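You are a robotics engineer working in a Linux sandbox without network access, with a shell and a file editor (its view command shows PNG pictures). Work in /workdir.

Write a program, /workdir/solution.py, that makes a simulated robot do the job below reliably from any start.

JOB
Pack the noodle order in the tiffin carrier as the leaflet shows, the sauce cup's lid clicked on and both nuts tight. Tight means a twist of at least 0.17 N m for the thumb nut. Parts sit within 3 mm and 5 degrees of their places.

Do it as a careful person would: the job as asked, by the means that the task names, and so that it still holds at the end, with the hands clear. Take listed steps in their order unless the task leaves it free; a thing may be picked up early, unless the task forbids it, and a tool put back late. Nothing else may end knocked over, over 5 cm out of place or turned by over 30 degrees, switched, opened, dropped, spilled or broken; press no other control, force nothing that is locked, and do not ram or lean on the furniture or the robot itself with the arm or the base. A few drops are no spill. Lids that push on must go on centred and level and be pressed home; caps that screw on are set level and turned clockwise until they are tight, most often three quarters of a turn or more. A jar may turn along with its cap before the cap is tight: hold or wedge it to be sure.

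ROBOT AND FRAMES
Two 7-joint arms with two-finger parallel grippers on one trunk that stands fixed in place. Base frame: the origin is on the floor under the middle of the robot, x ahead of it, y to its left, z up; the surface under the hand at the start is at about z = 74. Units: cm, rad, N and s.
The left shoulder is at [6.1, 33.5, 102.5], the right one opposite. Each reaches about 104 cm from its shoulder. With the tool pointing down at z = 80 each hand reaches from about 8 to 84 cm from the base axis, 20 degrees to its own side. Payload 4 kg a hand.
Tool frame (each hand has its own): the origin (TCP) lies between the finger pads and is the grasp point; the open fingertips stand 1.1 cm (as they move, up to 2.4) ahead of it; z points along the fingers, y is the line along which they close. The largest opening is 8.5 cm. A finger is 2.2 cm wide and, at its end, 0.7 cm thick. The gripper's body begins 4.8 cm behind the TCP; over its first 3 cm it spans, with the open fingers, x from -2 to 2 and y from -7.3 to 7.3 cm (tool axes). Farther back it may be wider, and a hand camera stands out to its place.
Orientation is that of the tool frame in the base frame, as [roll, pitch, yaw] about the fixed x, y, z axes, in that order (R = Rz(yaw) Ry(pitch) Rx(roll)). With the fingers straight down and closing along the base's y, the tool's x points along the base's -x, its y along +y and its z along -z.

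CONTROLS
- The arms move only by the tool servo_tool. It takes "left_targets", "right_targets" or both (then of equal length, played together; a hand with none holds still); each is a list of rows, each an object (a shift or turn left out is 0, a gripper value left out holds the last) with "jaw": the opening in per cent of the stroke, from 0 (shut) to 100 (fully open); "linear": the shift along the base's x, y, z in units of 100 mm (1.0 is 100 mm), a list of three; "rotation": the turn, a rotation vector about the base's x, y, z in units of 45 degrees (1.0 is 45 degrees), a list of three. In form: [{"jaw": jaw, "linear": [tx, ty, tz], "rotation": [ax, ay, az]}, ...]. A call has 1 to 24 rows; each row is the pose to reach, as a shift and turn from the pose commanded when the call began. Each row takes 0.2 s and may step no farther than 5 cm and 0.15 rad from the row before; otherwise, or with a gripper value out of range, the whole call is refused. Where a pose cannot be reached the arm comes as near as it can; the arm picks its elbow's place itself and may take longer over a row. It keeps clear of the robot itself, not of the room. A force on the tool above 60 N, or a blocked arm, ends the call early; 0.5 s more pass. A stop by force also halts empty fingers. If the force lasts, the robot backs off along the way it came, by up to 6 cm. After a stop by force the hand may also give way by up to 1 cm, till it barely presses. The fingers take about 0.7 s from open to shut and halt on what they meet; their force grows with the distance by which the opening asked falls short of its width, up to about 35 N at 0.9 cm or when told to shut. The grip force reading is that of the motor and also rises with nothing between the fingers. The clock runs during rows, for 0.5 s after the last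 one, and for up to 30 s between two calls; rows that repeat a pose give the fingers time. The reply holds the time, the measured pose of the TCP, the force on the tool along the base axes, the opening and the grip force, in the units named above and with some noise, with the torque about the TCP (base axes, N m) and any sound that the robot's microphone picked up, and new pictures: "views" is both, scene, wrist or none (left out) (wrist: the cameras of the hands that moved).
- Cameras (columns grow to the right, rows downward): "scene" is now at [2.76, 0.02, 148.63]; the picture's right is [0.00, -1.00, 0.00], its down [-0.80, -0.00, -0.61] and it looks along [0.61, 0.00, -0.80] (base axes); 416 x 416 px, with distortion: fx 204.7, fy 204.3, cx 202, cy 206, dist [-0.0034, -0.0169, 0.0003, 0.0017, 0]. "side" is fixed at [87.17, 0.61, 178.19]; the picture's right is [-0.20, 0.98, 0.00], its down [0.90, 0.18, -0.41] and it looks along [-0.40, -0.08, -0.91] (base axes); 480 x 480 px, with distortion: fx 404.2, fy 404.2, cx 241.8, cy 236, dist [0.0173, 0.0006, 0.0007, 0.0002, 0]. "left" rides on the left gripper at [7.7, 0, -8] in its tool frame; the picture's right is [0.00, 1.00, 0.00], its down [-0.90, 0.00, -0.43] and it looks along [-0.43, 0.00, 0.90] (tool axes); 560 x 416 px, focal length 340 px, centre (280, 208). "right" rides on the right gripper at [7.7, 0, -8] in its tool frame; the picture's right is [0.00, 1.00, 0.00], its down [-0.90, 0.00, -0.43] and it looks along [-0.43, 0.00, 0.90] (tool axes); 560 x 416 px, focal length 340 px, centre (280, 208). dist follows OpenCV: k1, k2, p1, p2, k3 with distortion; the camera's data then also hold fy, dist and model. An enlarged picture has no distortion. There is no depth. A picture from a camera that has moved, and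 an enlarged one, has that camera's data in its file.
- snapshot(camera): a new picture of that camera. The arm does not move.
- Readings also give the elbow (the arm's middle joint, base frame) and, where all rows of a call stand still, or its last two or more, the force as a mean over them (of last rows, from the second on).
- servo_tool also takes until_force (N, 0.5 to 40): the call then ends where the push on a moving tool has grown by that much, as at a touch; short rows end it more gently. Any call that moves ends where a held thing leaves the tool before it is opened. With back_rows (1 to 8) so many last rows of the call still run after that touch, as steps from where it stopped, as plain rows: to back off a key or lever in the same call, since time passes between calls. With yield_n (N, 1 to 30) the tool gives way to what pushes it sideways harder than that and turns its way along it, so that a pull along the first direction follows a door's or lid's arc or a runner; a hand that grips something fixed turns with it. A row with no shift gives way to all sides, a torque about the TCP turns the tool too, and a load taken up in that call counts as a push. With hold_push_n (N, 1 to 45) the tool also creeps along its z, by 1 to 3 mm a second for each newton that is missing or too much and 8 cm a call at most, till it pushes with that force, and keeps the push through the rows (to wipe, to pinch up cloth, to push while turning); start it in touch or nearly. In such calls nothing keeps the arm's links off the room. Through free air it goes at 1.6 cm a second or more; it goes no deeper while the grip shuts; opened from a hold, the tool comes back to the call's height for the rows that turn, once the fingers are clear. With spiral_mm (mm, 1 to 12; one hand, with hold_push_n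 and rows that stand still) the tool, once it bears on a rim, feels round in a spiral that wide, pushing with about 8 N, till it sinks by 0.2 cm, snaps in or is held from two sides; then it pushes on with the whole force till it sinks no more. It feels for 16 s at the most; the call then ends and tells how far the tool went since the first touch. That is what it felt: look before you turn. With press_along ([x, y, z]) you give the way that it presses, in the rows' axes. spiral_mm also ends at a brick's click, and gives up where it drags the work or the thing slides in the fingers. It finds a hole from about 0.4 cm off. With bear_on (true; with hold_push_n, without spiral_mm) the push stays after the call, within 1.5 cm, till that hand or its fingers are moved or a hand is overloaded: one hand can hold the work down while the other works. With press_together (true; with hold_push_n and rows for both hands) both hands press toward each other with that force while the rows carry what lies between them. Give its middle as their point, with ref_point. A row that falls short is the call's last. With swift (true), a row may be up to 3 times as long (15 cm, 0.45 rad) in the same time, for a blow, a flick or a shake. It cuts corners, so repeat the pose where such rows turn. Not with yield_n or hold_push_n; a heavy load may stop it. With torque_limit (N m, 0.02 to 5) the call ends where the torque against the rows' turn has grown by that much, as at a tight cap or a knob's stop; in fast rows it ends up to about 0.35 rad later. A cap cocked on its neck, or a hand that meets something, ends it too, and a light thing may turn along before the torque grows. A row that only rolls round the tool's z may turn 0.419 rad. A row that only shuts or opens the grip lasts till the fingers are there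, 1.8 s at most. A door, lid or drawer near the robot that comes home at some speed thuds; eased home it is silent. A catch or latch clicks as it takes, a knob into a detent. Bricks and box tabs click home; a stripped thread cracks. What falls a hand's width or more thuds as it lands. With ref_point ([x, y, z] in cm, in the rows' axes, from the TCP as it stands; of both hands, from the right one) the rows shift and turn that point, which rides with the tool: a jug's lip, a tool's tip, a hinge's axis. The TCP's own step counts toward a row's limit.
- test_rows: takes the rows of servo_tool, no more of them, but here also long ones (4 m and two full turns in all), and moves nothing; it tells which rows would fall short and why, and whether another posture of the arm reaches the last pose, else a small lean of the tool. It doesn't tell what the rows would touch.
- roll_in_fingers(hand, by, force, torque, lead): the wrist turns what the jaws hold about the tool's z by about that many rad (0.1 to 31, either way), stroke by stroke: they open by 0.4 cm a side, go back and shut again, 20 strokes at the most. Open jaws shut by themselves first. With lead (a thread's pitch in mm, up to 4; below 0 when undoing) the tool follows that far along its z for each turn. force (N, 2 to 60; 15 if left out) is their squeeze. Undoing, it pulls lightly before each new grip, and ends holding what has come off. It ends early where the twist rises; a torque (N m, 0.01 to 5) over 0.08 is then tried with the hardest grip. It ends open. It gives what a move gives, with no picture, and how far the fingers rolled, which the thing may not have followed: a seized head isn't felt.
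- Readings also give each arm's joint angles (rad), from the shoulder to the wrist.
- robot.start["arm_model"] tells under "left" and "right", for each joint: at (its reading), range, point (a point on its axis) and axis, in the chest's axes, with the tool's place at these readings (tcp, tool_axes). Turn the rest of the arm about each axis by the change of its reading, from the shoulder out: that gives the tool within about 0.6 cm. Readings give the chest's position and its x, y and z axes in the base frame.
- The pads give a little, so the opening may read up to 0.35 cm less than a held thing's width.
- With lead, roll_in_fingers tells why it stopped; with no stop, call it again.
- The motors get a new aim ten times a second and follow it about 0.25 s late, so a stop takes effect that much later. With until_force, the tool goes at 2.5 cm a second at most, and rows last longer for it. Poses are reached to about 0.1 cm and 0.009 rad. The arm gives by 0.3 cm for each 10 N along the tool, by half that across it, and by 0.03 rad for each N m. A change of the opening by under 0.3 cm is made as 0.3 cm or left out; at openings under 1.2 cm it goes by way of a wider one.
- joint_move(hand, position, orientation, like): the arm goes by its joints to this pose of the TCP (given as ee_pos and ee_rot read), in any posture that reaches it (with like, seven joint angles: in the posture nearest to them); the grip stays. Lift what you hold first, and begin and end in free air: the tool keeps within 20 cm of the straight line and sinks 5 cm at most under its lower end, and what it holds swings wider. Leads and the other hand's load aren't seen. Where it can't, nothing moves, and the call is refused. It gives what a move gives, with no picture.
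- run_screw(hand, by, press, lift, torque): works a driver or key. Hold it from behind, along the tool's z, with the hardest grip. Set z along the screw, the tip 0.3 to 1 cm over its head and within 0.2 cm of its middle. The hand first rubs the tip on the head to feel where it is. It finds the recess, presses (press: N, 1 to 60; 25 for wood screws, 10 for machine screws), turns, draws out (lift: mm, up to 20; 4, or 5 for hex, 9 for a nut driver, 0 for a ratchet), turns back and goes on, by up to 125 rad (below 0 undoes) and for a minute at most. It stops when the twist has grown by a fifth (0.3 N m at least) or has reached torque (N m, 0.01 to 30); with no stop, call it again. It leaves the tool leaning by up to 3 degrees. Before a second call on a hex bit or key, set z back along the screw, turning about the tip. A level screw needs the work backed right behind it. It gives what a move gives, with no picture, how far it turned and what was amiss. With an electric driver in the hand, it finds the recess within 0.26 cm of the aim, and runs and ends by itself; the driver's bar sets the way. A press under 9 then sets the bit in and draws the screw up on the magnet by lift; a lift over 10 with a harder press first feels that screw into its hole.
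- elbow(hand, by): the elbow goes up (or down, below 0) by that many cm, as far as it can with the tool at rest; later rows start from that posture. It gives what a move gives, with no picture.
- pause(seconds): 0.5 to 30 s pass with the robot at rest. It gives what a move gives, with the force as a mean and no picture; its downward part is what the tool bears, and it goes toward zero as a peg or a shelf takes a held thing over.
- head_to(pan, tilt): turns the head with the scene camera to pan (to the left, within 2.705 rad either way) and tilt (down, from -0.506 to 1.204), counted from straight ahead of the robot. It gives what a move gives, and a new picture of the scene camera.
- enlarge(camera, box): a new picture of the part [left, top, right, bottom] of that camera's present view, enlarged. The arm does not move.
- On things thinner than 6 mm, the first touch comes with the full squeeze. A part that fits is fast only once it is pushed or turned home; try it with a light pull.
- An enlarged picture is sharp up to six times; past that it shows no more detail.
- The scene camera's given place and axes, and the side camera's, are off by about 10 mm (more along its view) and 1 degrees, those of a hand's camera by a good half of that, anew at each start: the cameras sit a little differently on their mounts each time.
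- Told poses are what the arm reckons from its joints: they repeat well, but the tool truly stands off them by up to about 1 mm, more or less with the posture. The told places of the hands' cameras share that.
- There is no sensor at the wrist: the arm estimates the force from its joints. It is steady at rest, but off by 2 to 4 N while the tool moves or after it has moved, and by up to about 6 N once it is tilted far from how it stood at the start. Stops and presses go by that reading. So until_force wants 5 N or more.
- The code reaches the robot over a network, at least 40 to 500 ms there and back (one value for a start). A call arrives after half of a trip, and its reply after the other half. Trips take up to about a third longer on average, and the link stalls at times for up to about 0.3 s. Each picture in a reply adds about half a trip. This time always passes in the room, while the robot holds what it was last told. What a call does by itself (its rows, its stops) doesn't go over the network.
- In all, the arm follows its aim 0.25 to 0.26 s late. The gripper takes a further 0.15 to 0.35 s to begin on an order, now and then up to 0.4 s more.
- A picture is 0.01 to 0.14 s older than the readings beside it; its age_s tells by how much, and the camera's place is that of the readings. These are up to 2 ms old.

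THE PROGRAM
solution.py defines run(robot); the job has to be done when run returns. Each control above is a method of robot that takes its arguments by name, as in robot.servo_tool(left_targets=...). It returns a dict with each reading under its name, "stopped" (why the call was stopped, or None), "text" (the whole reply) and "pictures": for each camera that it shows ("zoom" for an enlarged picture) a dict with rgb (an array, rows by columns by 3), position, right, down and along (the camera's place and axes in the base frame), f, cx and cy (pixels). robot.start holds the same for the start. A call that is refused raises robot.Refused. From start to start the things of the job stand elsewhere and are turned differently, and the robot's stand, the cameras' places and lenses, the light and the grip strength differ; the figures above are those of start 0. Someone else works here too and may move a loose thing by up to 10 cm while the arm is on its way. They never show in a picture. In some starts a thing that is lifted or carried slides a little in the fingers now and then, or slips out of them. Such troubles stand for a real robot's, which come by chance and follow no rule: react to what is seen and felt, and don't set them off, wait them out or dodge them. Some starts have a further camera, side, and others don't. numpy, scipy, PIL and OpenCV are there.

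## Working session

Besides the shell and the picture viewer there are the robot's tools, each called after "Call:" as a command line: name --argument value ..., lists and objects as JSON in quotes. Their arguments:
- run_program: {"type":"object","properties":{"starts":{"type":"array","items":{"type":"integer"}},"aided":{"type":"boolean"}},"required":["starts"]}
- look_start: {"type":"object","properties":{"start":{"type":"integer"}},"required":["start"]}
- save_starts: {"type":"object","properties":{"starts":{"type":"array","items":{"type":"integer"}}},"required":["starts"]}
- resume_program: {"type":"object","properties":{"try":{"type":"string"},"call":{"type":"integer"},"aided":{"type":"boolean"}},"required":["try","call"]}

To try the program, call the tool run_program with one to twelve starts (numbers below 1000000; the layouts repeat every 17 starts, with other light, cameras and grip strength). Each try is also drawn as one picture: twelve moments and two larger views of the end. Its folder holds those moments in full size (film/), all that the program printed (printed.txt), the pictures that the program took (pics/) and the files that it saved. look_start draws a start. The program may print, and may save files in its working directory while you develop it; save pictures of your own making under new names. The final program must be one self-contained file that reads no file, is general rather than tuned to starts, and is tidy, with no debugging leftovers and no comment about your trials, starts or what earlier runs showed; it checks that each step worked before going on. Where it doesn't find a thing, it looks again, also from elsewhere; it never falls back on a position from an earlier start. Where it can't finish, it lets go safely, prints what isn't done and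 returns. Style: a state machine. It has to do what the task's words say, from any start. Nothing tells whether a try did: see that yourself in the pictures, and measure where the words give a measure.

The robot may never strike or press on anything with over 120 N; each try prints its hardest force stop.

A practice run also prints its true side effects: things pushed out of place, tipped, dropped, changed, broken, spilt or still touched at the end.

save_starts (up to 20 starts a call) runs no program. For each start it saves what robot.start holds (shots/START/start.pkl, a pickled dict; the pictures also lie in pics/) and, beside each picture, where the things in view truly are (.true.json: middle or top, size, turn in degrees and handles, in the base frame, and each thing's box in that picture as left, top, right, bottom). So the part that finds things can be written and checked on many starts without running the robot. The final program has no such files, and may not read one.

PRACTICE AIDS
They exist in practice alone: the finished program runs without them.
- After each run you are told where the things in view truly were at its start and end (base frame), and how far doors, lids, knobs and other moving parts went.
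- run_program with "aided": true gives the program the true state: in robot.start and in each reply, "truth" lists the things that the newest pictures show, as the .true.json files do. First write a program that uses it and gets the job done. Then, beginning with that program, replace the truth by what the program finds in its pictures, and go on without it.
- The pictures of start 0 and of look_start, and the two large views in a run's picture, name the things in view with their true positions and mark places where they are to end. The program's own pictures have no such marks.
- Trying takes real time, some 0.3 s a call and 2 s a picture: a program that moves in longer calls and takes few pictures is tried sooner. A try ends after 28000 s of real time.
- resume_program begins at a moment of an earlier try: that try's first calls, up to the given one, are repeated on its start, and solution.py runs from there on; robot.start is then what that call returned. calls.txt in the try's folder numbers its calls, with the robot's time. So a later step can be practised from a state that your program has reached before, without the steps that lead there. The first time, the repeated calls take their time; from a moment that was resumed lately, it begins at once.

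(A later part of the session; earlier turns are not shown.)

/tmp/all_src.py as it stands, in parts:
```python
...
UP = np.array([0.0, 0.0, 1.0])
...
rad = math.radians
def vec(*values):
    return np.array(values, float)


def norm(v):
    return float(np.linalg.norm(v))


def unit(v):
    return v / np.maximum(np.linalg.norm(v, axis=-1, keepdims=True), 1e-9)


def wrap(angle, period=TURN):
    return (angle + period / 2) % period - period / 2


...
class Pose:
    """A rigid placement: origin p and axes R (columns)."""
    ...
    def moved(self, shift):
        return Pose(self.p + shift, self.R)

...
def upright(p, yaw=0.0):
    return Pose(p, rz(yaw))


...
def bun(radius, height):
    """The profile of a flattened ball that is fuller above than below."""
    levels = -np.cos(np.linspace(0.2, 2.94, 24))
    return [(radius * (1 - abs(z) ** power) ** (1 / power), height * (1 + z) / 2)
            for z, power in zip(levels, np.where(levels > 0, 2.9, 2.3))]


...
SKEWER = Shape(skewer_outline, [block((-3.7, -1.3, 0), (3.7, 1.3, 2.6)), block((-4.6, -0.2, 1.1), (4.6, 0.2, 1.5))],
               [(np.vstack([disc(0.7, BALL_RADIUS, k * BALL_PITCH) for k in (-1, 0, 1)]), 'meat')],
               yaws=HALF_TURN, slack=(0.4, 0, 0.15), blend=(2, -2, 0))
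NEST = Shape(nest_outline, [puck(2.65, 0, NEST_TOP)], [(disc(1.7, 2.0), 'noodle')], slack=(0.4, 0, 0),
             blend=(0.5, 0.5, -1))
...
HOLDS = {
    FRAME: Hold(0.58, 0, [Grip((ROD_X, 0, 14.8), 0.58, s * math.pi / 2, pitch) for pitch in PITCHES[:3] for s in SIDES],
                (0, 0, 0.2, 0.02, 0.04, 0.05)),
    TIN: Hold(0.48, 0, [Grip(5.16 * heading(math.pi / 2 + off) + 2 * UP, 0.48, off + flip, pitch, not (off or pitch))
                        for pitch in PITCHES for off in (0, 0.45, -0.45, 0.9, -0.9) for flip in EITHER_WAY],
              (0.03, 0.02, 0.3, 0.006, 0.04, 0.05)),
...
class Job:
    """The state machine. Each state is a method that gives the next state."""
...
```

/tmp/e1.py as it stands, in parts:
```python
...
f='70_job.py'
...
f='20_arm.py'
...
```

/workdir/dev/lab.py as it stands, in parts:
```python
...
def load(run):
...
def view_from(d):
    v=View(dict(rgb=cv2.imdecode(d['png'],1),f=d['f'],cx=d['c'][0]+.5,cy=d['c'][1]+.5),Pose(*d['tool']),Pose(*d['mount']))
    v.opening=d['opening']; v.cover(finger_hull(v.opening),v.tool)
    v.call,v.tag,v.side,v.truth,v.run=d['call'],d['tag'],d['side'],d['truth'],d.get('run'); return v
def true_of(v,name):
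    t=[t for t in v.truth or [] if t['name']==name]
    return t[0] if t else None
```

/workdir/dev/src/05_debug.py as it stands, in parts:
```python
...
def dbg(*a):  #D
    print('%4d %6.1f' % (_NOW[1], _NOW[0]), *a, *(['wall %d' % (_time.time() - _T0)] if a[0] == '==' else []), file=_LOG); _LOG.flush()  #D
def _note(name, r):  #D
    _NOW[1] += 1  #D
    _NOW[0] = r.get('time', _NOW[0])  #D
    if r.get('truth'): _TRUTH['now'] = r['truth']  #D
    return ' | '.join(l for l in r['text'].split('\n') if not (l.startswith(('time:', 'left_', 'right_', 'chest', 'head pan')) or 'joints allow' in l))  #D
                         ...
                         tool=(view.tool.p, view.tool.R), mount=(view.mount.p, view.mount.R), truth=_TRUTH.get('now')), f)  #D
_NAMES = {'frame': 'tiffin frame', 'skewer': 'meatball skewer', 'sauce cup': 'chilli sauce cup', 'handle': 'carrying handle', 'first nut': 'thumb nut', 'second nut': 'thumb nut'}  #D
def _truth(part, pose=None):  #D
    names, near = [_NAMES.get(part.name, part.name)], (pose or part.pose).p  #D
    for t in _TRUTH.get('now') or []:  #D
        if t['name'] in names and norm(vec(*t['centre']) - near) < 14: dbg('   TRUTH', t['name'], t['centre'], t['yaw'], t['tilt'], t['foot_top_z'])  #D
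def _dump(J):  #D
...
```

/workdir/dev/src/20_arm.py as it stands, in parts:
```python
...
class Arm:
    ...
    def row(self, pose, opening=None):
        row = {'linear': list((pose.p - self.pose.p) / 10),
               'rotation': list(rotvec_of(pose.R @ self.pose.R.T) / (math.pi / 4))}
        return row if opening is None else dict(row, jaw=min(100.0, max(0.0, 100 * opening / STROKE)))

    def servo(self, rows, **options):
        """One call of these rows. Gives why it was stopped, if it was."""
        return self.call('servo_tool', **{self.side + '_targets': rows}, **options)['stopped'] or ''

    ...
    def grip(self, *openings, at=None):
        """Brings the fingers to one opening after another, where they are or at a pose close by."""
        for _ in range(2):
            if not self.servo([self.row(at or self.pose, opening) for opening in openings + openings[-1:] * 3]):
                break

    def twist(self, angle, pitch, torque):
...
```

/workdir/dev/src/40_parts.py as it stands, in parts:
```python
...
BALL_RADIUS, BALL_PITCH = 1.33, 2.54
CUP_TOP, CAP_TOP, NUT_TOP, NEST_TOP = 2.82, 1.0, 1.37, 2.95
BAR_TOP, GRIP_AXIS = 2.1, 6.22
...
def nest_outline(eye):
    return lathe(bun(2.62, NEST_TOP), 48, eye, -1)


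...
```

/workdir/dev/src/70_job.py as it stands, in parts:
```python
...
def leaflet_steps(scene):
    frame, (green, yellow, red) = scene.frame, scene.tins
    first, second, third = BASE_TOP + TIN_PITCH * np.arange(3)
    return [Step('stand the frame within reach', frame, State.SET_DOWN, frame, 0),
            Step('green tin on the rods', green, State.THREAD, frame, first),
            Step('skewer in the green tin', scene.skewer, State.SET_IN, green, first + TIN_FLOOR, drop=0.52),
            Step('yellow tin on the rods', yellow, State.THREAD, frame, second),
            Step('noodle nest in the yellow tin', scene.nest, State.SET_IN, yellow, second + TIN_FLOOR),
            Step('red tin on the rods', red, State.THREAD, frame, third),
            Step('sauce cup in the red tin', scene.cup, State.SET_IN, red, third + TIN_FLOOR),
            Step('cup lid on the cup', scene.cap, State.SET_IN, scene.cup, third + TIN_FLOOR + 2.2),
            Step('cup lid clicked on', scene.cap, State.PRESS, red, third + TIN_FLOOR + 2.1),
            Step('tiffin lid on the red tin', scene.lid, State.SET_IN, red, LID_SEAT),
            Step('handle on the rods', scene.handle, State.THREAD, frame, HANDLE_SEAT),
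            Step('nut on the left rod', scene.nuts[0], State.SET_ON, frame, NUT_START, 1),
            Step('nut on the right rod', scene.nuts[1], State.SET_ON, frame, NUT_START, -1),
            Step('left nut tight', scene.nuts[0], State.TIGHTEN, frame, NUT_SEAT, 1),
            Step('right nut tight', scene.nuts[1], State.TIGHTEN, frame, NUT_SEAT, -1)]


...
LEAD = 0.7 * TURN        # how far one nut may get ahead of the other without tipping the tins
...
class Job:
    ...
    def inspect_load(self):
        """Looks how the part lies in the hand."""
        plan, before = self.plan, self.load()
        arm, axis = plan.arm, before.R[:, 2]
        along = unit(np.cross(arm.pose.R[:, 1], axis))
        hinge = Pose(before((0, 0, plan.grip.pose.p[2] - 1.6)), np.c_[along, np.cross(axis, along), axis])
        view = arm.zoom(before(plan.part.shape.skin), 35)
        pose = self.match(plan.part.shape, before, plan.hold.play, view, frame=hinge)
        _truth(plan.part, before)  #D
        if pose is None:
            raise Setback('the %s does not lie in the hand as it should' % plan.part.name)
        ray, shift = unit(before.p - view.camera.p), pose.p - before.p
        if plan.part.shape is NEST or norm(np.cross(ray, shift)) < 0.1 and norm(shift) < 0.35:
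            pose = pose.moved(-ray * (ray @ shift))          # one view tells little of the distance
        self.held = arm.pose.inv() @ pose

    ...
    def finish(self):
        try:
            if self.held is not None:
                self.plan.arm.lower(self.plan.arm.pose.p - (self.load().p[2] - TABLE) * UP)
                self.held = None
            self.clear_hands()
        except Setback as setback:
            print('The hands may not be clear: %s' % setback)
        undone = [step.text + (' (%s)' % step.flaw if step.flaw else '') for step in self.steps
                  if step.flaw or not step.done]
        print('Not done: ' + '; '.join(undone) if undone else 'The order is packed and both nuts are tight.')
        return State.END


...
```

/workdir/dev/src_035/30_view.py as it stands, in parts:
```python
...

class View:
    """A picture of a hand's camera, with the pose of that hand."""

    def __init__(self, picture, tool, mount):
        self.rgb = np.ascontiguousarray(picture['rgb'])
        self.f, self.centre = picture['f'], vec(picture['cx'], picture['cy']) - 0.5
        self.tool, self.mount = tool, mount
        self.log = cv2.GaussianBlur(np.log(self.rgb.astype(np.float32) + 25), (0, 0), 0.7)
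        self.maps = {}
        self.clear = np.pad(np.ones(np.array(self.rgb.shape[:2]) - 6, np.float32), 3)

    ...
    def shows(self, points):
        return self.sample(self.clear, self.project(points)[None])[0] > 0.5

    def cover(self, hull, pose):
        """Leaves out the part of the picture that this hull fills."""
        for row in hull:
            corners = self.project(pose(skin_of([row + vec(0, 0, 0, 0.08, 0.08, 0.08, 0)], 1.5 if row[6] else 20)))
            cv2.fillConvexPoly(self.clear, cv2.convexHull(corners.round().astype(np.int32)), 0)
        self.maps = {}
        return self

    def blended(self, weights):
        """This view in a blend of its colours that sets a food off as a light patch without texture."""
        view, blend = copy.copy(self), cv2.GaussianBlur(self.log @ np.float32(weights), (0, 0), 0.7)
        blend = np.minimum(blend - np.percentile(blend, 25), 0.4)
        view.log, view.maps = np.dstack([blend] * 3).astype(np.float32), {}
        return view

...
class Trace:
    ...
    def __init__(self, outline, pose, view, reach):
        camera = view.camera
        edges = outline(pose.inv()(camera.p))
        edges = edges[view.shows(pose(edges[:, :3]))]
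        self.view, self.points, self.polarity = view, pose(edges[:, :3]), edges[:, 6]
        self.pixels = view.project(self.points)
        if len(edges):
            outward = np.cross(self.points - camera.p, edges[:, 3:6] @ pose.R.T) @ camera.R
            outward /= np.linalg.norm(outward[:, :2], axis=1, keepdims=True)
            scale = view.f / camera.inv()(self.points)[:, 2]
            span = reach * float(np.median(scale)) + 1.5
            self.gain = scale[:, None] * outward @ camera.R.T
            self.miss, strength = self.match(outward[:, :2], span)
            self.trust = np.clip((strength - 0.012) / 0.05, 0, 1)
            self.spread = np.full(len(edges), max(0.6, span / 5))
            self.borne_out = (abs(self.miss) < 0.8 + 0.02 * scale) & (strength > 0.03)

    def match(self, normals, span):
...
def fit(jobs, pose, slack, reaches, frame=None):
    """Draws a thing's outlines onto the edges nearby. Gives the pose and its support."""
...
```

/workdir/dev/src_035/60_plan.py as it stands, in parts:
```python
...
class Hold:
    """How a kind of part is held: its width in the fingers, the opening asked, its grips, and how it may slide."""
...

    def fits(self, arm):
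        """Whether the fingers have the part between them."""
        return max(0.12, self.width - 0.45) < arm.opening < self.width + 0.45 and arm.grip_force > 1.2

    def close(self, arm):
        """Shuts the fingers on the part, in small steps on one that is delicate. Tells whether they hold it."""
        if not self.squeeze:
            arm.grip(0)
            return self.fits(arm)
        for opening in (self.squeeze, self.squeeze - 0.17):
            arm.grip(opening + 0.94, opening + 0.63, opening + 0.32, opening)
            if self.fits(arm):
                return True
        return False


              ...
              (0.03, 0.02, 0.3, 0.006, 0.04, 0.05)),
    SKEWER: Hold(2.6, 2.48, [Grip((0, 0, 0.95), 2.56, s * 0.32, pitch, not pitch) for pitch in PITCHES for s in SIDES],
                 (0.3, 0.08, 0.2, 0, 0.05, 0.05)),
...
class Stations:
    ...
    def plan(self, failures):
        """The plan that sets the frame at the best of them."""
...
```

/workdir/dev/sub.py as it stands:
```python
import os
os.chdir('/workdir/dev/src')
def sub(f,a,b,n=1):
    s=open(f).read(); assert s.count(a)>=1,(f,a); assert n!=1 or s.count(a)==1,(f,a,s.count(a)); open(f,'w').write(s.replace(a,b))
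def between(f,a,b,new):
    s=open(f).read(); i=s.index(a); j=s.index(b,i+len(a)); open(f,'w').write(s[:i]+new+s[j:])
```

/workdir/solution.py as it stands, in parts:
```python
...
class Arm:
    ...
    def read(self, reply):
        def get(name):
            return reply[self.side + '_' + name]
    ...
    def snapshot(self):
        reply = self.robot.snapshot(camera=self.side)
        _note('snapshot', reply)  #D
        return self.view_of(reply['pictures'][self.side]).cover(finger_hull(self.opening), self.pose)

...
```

View /workdir/pics/m.png

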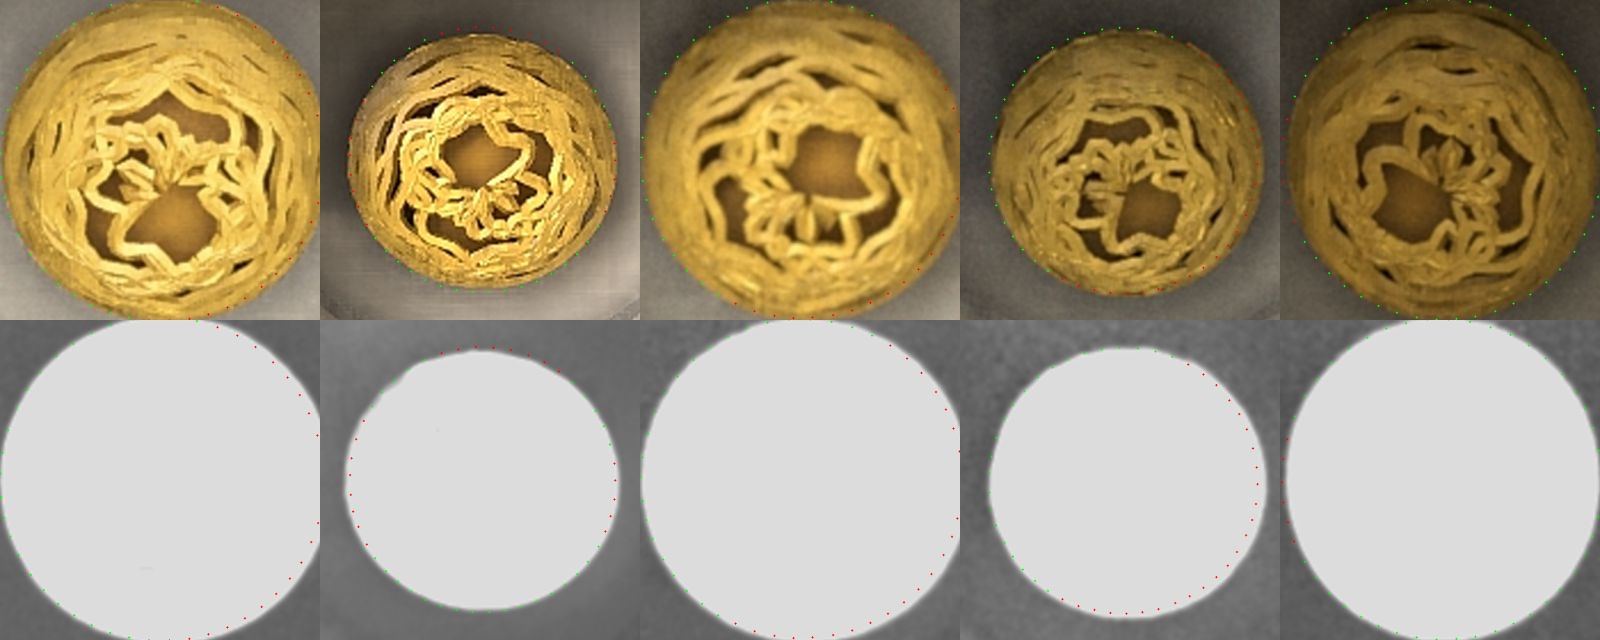

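```bash
cd /workdir/dev; cat > /tmp/e.py <<'EOF'
from sub import *
sub('30_view.py',"        self.maps = {}\n        self.clear","        self.maps, self.rough = {}, 0.0      # by how many cm an edge may differ from its model\n        self.clear")
sub('30_view.py',"view.log, view.maps = np.dstack([blend] * 3).astype(np.float32), {}","view.log, view.maps, view.rough = np.dstack([blend] * 3).astype(np.float32), {}, ROUGH[0]")
sub('30_view.py',"span = reach * float(np.median(scale)) + 1.5","span = (reach + 2 * view.rough) * float(np.median(scale)) + 1.5")
sub('30_view.py',"self.spread = np.full(len(edges), max(0.6, span / 5))","self.spread = max(0.6, span / 5) + view.rough * scale")
sub('30_view.py',"0.8 + 0.02 * scale)","0.8 + (0.02 + view.rough) * scale)")
sub('30_view.py',"class View:","ROUGH = [0.08]\nclass View:")
EOF
(cd src; ../py /tmp/e.py); cat > /tmp/v.py <<'EOF'
from lab import *
import pickle,lab
D=pickle.load(open('/workdir/dev/food_views.pkl','rb'))
LOG=[]
lab.dbg=lambda *a: LOG.append(a[0][9:])
import inspect,textwrap
exec(textwrap.dedent(inspect.getsource(Job.match)).replace('0.45','0.02'),lab.__dict__)
for shape,name,tag in ((SKEWER,'meatball skewer','skewer'),(NEST,'noodle nest','noodle nest')):
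 for kind in ('TAKE','SET_IN','CHECK','SIGHT'):
  for rough in (0,.05,.1):
    ROUGH[0]=rough; rng=np.random.default_rng(0)
    out=[]
    for d in D:
      if d['tag']==kind+' '+tag:
        v=view_from(d); LOG.clear(); tin=true_of(v,'green tin' if shape is SKEWER else 'yellow tin')
        if kind=='SIGHT':
            t=tin; p=upright(vec(*t['centre'][:2],t['foot_top_z'][0]+.7),rad(t['yaw']))
        else:
            t=true_of(v,name); p=upright(vec(*t['centre'])-(1.3 if shape is SKEWER else 1.45)*UP,rad(t['yaw']))
        if not v.shows(p.p[None])[0] and kind!='SET_IN': continue
        if kind=='SET_IN':
            along=unit(np.cross(v.tool.R[:,1],UP)); h=Pose(p((0,0,HOLDS[shape].grips[0].pose.p[2]-1.6)),np.c_[along,np.cross(UP,along),UP])
            q=lab.match(None,shape,p,HOLDS[shape].play,v,frame=h)
        else: q=lab.match(None,shape,p.moved(vec(*rng.normal(size=2)*.15,.2*rng.normal()*(kind=='TAKE'))),shape.slack if kind=='TAKE' else (.6,.6,0,0,0,0 if shape.round else .1),v)
        if q is None: continue
        e=q(1.35*UP)-p(1.35*UP)
        if kind=='CHECK':
            b=upright(vec(*tin['centre'][:2],p.p[2]-.7),rad(tin['yaw'])); v.cover(shape.hull,q)
            e-=fit([(tin_outline,v)],b,(.2,.2,0,0,0,.01),(.2,.15,.08,.04))[0].p-b.p
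        out.append((*(e@v.tool.R),math.degrees(wrap(q.yaw-p.yaw)),math.degrees(q.tilt),float(max(LOG))))
    a=np.array(out); f=lambda x:' '.join('%5.2f'%k for k in x)
    print('%-6s %-6s %.2f n%d'%(tag[:6],kind,rough,len(a)),('mean %s | sd %s | max %s | share min %.2f'%(f(a.mean(0)[:3]),f(a.std(0)[:5]),f(abs(a).max(0)[:5]),a[:,-1].min())) if kind!='SIGHT' else 'max share %.2f'%a[:,-1].max())
EOF
./py /tmp/v.py
```

```text
skewer TAKE   0.00 n19 mean  0.06  0.01 -0.03 | sd  0.04  0.07  0.08  0.40  4.70 | max  0.13  0.15  0.18  0.73 13.37 | share min 0.78
skewer TAKE   0.05 n19 mean  0.02  0.01  0.01 | sd  0.04  0.07  0.08  0.41  4.53 | max  0.09  0.15  0.18  0.86 13.18 | share min 0.97
skewer TAKE   0.10 n19 mean  0.00  0.01  0.04 | sd  0.05  0.07  0.08  0.45  4.21 | max  0.11  0.15  0.17  1.02 12.96 | share min 0.98
skewer SET_IN 0.00 n18 mean -0.02 -0.03  0.09 | sd  0.08  0.05  0.11  0.31  1.02 | max  0.20  0.13  0.33  0.61  4.05 | share min 0.75
skewer SET_IN 0.05 n18 mean -0.03 -0.02  0.09 | sd  0.06  0.05  0.08  0.33  0.83 | max  0.16  0.12  0.28  0.63  3.33 | share min 0.84
skewer SET_IN 0.10 n18 mean -0.03 -0.02  0.08 | sd  0.06  0.05  0.08  0.33  0.73 | max  0.16  0.11  0.26  0.59  2.93 | share min 0.92
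skewer CHECK  0.00 n28 mean  0.03 -0.01  0.00 | sd  0.05  0.05  0.00  0.61  0.00 | max  0.12  0.11  0.00  1.31  0.00 | share min 0.39
skewer CHECK  0.05 n28 mean  0.02 -0.01  0.00 | sd  0.04  0.05  0.00  0.62  0.00 | max  0.09  0.11  0.00  1.43  0.00 | share min 0.54
skewer CHECK  0.10 n28 mean  0.02 -0.02  0.00 | sd  0.03  0.05  0.00  0.61  0.00 | max  0.09  0.11  0.00  1.38  0.00 | share min 0.61
skewer SIGHT  0.00 n15 max share 0.17
skewer SIGHT  0.05 n16 max share 0.24
skewer SIGHT  0.10 n16 max share 0.29
noodle TAKE   0.00 n21 mean  0.13 -0.00 -0.12 | sd  0.04  0.06  0.04  0.00  0.00 | max  0.21  0.15  0.18  0.00  0.00 | share min 0.92
noodle TAKE   0.05 n21 mean  0.13 -0.00 -0.12 | sd  0.04  0.06  0.05  0.00  0.00 | max  0.22  0.15  0.20  0.00  0.00 | share min 1.00
noodle TAKE   0.10 n21 mean  0.13 -0.00 -0.12 | sd  0.05  0.06  0.06  0.00  0.00 | max  0.22  0.15  0.22  0.00  0.00 | share min 1.00
noodle SET_IN 0.00 n17 mean -0.04  0.00  0.19 | sd  0.06  0.06  0.07  0.00  0.00 | max  0.14  0.14  0.34  0.00  0.00 | share min 0.89
noodle SET_IN 0.05 n17 mean -0.01 -0.00  0.15 | sd  0.05  0.04  0.07  0.00  0.00 | max  0.08  0.09  0.27  0.00  0.00 | share min 0.95
noodle SET_IN 0.10 n17 mean  0.01 -0.00  0.13 | sd  0.05  0.04  0.08  0.00  0.00 | max  0.10  0.08  0.25  0.00  0.00 | share min 0.97
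noodle CHECK  0.00 n18 mean  0.08  0.01 -0.00 | sd  0.04  0.08  0.00  0.00  0.00 | max  0.19  0.16  0.00  0.00  0.00 | share min 0.46
noodle CHECK  0.05 n18 mean  0.07 -0.00 -0.00 | sd  0.04  0.05  0.00  0.00  0.00 | max  0.17  0.13  0.00  0.00  0.00 | share min 0.75
noodle CHECK  0.10 n18 mean  0.06 -0.00 -0.00 | sd  0.05  0.05  0.00  0.00  0.00 | max  0.16  0.12  0.00  0.00  0.00 | share min 1.00
noodle SIGHT  0.00 n20 max share 0.15
noodle SIGHT  0.05 n20 max share 0.21
noodle SIGHT  0.10 n20 max share 0.25
```

```bash
cd /workdir/dev; sed -e "s/for shape,name,tag in .*/for shape,name,tag in ((NEST,'noodle nest','noodle nest'),):/" -e "s/for rough in (0,.05,.1):/for rough,r,h in ((.1,2.62,2.95),(.1,2.67,2.95),(.1,2.67,3.05),(.1,2.72,3.0)):\n    NEST.outline=lambda eye: lathe(bun(r,h),48,eye,-1)/" -e "s/,'SIGHT'):/):/" /tmp/v.py > /tmp/v2.py; ./py /tmp/v2.py
```

```text
noodle TAKE   0.10 n21 mean  0.13 -0.00 -0.12 | sd  0.05  0.06  0.06  0.00  0.00 | max  0.22  0.15  0.22  0.00  0.00 | share min 1.00
noodle TAKE   0.10 n21 mean  0.00 -0.00  0.07 | sd  0.04  0.06  0.06  0.00  0.00 | max  0.10  0.13  0.21  0.00  0.00 | share min 1.00
noodle TAKE   0.10 n21 mean  0.00 -0.01  0.13 | sd  0.05  0.06  0.06  0.00  0.00 | max  0.10  0.14  0.26  0.00  0.00 | share min 1.00
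noodle TAKE   0.10 n21 mean -0.12 -0.00  0.28 | sd  0.05  0.06  0.08  0.00  0.00 | max  0.19  0.13  0.44  0.00  0.00 | share min 1.00Traceback (most recent call last):
  File "/tmp/v2.py", line 24, in <module>
    q=lab.match(None,shape,p,HOLDS[shape].play,v,frame=h)
  File "<string>", line 10, in match
  File "/tmp/all_src.py", line 629, in search
    score = evidence(jobs, pose, steps, blur, frame, patches)
  File "/tmp/all_src.py", line 599, in evidence
    edges = outline(pose.inv()(camera.p))
  File "/tmp/v2.py", line 11, in <lambda>
    NEST.outline=lambda eye: lathe(bun(r,h),48,eye,-1)
                                   ~~~^^^^^
  File "/tmp/all_src.py", line 462, in bun
    return [(radius * (1 - abs(z) ** power) ** (1 / power), height * (1 + z) / 2)
                                                            ~~~~~~~^~~~~~~~~
TypeError: unsupported operand type(s) for *: 'Pose' and 'float'
```

```bash
cd /workdir/dev; sed -i -e "s/for rough,r,h in .*/for rough,r,hh in ((.1,2.64,2.95),(.1,2.655,2.9),(.1,2.655,3.0),(.1,2.67,2.9)):/" -e "s/bun(r,h)/bun(r,hh)/" /tmp/v2.py; ./py /tmp/v2.py | cut -c1-110
```

```text
noodle TAKE   0.10 n21 mean  0.09 -0.00 -0.05 | sd  0.04  0.06  0.06  0.00  0.00 | max  0.18  0.15  0.19  0.00
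noodle TAKE   0.10 n21 mean  0.05 -0.00 -0.04 | sd  0.04  0.06  0.05  0.00  0.00 | max  0.15  0.14  0.16  0.00
noodle TAKE   0.10 n21 mean  0.05 -0.00  0.03 | sd  0.04  0.06  0.06  0.00  0.00 | max  0.13  0.14  0.15  0.00
noodle TAKE   0.10 n21 mean  0.02 -0.00  0.01 | sd  0.04  0.06  0.05  0.00  0.00 | max  0.12  0.14  0.10  0.00
noodle SET_IN 0.10 n17 mean -0.04  0.00  0.18 | sd  0.06  0.04  0.07  0.00  0.00 | max  0.14  0.08  0.31  0.00
noodle SET_IN 0.10 n17 mean -0.06 -0.00  0.17 | sd  0.06  0.04  0.07  0.00  0.00 | max  0.18  0.09  0.27  0.00
noodle SET_IN 0.10 n17 mean -0.06 -0.00  0.23 | sd  0.05  0.04  0.09  0.00  0.00 | max  0.18  0.09  0.39  0.00
noodle SET_IN 0.10 n17 mean -0.09 -0.00  0.20 | sd  0.06  0.04  0.08  0.00  0.00 | max  0.18  0.09  0.33  0.00
noodle CHECK  0.10 n18 mean  0.06 -0.00 -0.00 | sd  0.05  0.05  0.00  0.00  0.00 | max  0.15  0.12  0.00  0.00
noodle CHECK  0.10 n18 mean  0.05 -0.00 -0.00 | sd  0.05  0.05  0.00  0.00  0.00 | max  0.14  0.12  0.00  0.00
noodle CHECK  0.10 n18 mean  0.07 -0.01 -0.00 | sd  0.05  0.05  0.00  0.00  0.00 | max  0.16  0.12  0.00  0.00
noodle CHECK  0.10 n18 mean  0.05 -0.00 -0.00 | sd  0.05  0.05  0.00  0.00  0.00 | max  0.14  0.12  0.00  0.00
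```

```bash
cd /workdir; for r in runs/031_start* runs/030_start*; do awk -v r=${r#runs/} '/ERROR/{e=$0; sub(/.*ERROR/,"",e); sub(/base.*/,"",e); sub(/tilt.*/,"",e); if(f){print s " =>" e; f=0}} /== CORRECT/{f=1; s=r " " $1 e " :"} f&&/ op [2-5]\./&&/ servo/{match($0,/ op [0-9.]+ [0-9.]+/); o=substr($0,RSTART+3,RLENGTH-3); split(o,a," "); if(a[2]>0.5) s=s o (index($0,"left the tool")?" LEFT":"") ";"}' $r/log.txt; done | cut -c1-220; grep -h "SETBACK" runs/031_start*/log.txt | sed 's/.*SETBACK//' | sort | uniq -c
```

```text
031_start35 211 cup lid <-0.02 -0.17 0.08 yaw -0.0  : 5.44 17.7; 5.44 17.3; 5.44 17.9; => cup lid <-0.04 0.01 0.07 yaw -0.0 
031_start36 238 sauce cup <-0.19 -0.05 -0.03 yaw 0.0  : 4.84 18.9; 4.84 19.0; 4.84 18.8; => sauce cup <-0.09 -0.03 -0.02 yaw 0.0 
031_start36 272 cup lid <-0.19 -0.10 -0.02 yaw 0.0  : 5.43 19.1; 5.43 19.1; 5.43 19.1; => cup lid <-0.02 -0.04 -0.02 yaw 0.0 
031_start42 243 cup lid <0.08 -0.27 0.05 yaw 0.0  : 5.48 18.1; 5.48 17.7; 5.48 18.3; => cup lid <-0.06 0.03 0.05 yaw -0.0 
031_start43 95 skewer <-0.22 0.05 0.00 yaw 1.2  : 2.36 1.6; 2.32 1.3; 2.32 1.5; => skewer <-0.02 0.01 -0.00 yaw -0.3 
031_start48 261 sauce cup <-0.31 -0.03 -0.03 yaw 0.0  : 4.76 18.9; 4.76 18.4; 4.76 18.6; => sauce cup <-0.03 -0.04 -0.02 yaw 0.0 
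031_start49 113 skewer <-0.04 0.19 0.00 yaw -1.3  : 2.41 1.2; => skewer <-0.02 0.16 0.00 yaw -1.4 
031_start51 182 skewer <-0.02 -0.25 0.00 yaw 1.2  : 2.32 0.7; => skewer <-0.05 -0.26 -0.00 yaw 1.1 
031_start51 191 skewer <-0.05 -0.26 -0.00 yaw 1.1  : 2.32 0.8; => skewer <-0.02 -0.24 0.00 yaw 1.1 
031_start51 200 skewer <-0.02 -0.24 0.00 yaw 1.1  : => skewer <-0.06 -0.24 -0.00 yaw 0.8 
031_start51 209 skewer <-0.06 -0.24 -0.00 yaw 0.8  : => skewer <-0.05 -0.23 -0.00 yaw 0.9 
031_start51 340 cup lid <-0.17 -0.07 0.05 yaw -0.0  : 5.48 20.6; 5.48 20.6; 5.48 21.3; => cup lid <0.02 0.12 0.06 yaw -0.0 
030_start38 253 cup lid <-0.17 -0.05 0.01 yaw -0.0  : 5.48 18.2; 5.48 18.7; 5.48 18.7; => cup lid <0.02 0.07 -0.00 yaw -0.0 
030_start47 160 noodle nest <-0.11 0.19 -0.00 yaw -0.0  : 5.13 1.3; 5.08 1.7; 5.08 1.0; => noodle nest <0.12 -0.09 0.00 yaw -0.0 
030_start50 109 skewer <0.08 0.22 0.00 yaw -1.0  : 2.51 0.8; 2.48 4.4; 2.48 4.7; 2.48 4.2; => skewer <0.10 0.02 -0.00 yaw -1.0 
      1  a part slipped out of the left hand
      4  a part slipped out of the right hand
      1  the cup lid is not where it was
     41  the frame is not where it was
      1  the green tin is not where it was
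      1  the noodle nest is not where it was
      2  the sauce cup is not where it was
      2  the second nut is not where it was
```

```bash
cd /workdir/dev; cat > /tmp/e.py <<'EOF'
from sub import *
sub('30_view.py',"ROUGH = [0.08]\nclass View:","class View:")
sub('30_view.py',"{}, ROUGH[0]","{}, 0.1")
sub('40_parts.py',"2.82, 1.0, 1.37, 2.95","2.82, 1.0, 1.37, 2.9")
sub('40_parts.py',"bun(2.62, NEST_TOP)","bun(2.67, NEST_TOP)")
sub('20_arm.py','''        for _ in range(2):
            if not self.servo([self.row(at or self.pose, opening) for opening in openings + openings[-1:] * 3]):
                break
''','''        for stages in (openings, openings[-1:]):
            if not self.servo([self.row(at or self.pose, opening) for opening in stages + stages[-1:] * 3]):
                break
''')
sub('60_plan.py','''        for opening in (self.squeeze, self.squeeze - 0.17):
            arm.grip(opening + 0.94, opening + 0.63, opening + 0.32, opening)
            if self.fits(arm):
                return True
''','''        for opening in self.squeeze - 0.09 * np.arange(5):
            arm.grip(opening + 0.7, opening + 0.7, opening + 0.7, opening + 0.35)
            arm.grip(opening)
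            if self.fits(arm, 1.4):
                return True
''')
sub('60_plan.py','''    def fits(self, arm):
        """Whether the fingers have the part between them."""
        return max(0.12, self.width - 0.45) < arm.opening < self.width + 0.45 and arm.grip_force > 1.2
''','''    def fits(self, arm, force=0.7):
        """Whether the fingers have the part between them."""
        return max(0.12, self.width - 0.45) < arm.opening < self.width + 0.45 and arm.grip_force > force
''')
sub('60_plan.py',"SKEWER: Hold(2.6, 2.48,","SKEWER: Hold(2.55, 2.52,")
sub('70_job.py','''        if plan.part.shape is NEST or norm(np.cross(ray, shift)) < 0.1 and norm(shift) < 0.35:
            pose = pose.moved(-ray * (ray @ shift))          # one view tells little of the distance
''','''        if plan.part.shape.blend or norm(np.cross(ray, shift)) < 0.1 and norm(shift) < 0.35:
            weights = ray * vec(1, 1, 0.4)   # one view tells little of the distance, and a part mostly slides down
            pose = pose.moved(-ray * (weights @ shift) / (weights @ ray))
''')
EOF
(cd src; ../py /tmp/e.py); cd ..; grep -h " servo" runs/031_start*/log.txt | grep -o " op [0-9.]* [0-9.]*" | awk '$2>8||($2>3.2&&$2<3.7){print $3}' | sort -n | uniq -c | tail -12; grep -n "narrow\|\.wide" dev/src/*.py | grep -v "^dev/src/70" | cut -c1-170
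```

```text
   1228 0.0
   1262 0.1
    158 0.2
      7 0.3
dev/src/60_plan.py:32:        self.narrow, self.wide = width + 0.95, width + 2.3
dev/src/60_plan.py:153:        self.hulls = {opening: gripper_hull(opening) for opening in (self.hold.wide, self.hold.narrow)}
dev/src/60_plan.py:167:                + 0.15 * abs(arm.wound_yaw(tool) - math.pi) + 0.7 * (opening == self.hold.narrow)
dev/src/60_plan.py:187:        return self.ways(pose, holders, lambda grip: hover_height(self.part.shape, grip, self.hold.wide),
dev/src/60_plan.py:188:                         (self.hold.wide, self.hold.narrow), 0.3)
dev/src/60_plan.py:199:        return self.carry(self.takes, self.ways(spot, self.takes, lambda grip: 3, [self.hold.narrow], 0.8), False)
dev/src/60_plan.py:204:                           lambda grip: ENTRY - target.p[2], [self.hold.narrow], 0.1)
dev/src/60_plan.py:231:        self.fingers = finger_hull(HOLDS[TIN].narrow)
```

```bash
cd /workdir/dev; cat >> src/05_debug.py <<'EOF'
def _final(J):  #D
    r = J.arms[0].robot.snapshot(camera='scene'); _note('snapshot', r)  #D
    T = {t['name']: t for t in r.get('truth') or []}  #D
    if 'tiffin frame' not in T: return  #D
    f = T['tiffin frame']  #D
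    rel = lambda n: '%s %.1f %.1f z%.1f' % (n.split()[-1], *(T[n]['centre'][i] - f['centre'][i] for i in (0, 1)), T[n]['foot_top_z'][0]) + (' t%d' % T[n]['tilt'] if T[n]['tilt'] else '') if n in T else '-'  #D
    dbg('FINAL', ' | '.join(rel(n) for n in ('meatball skewer', 'noodle nest', 'chilli sauce cup', 'cup lid', 'tiffin lid', 'carrying handle')), '| yaw %d' % (((T['meatball skewer']['yaw'] - f['yaw'] + 90) % 180 - 90) if 'meatball skewer' in T else 99), '| nuts', [t['foot_top_z'][0] for t in r['truth'] if t['name'] == 'thumb nut'], [round(math.degrees(n.screwed)) for n in J.scene.nuts])  #D
EOF
cat > /tmp/e.py <<'EOF'
from sub import *
sub('70_job.py',"        undone = [step.text + (","        _final(self)  #D\n        undone = [step.text + (")
EOF
(cd src; ../py /tmp/e.py); cd ..; python3 dev/build.py; python3 -c "import ast;ast.parse(open('solution.py').read())"; python3 dev/names.py; wc -l solution.py
```

```text
undefined set()
attrs? ['Enum', 'Refused', 'append', 'argmax', 'as_euler', 'as_matrix', 'as_rotvec', 'astype', 'default_rng', 'dump', 'equations', 'flat', 'index', 'join', 'mean', 'normal', 'query', 'remove', 'replace', 'reshape', 'solve', 'split', 'startswith', 'time', 'tolist', 'transpose', 'value', 'vertices']
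unused ['__matmul__', '__call__', '__repr__']
long []
2127 solution.py
```

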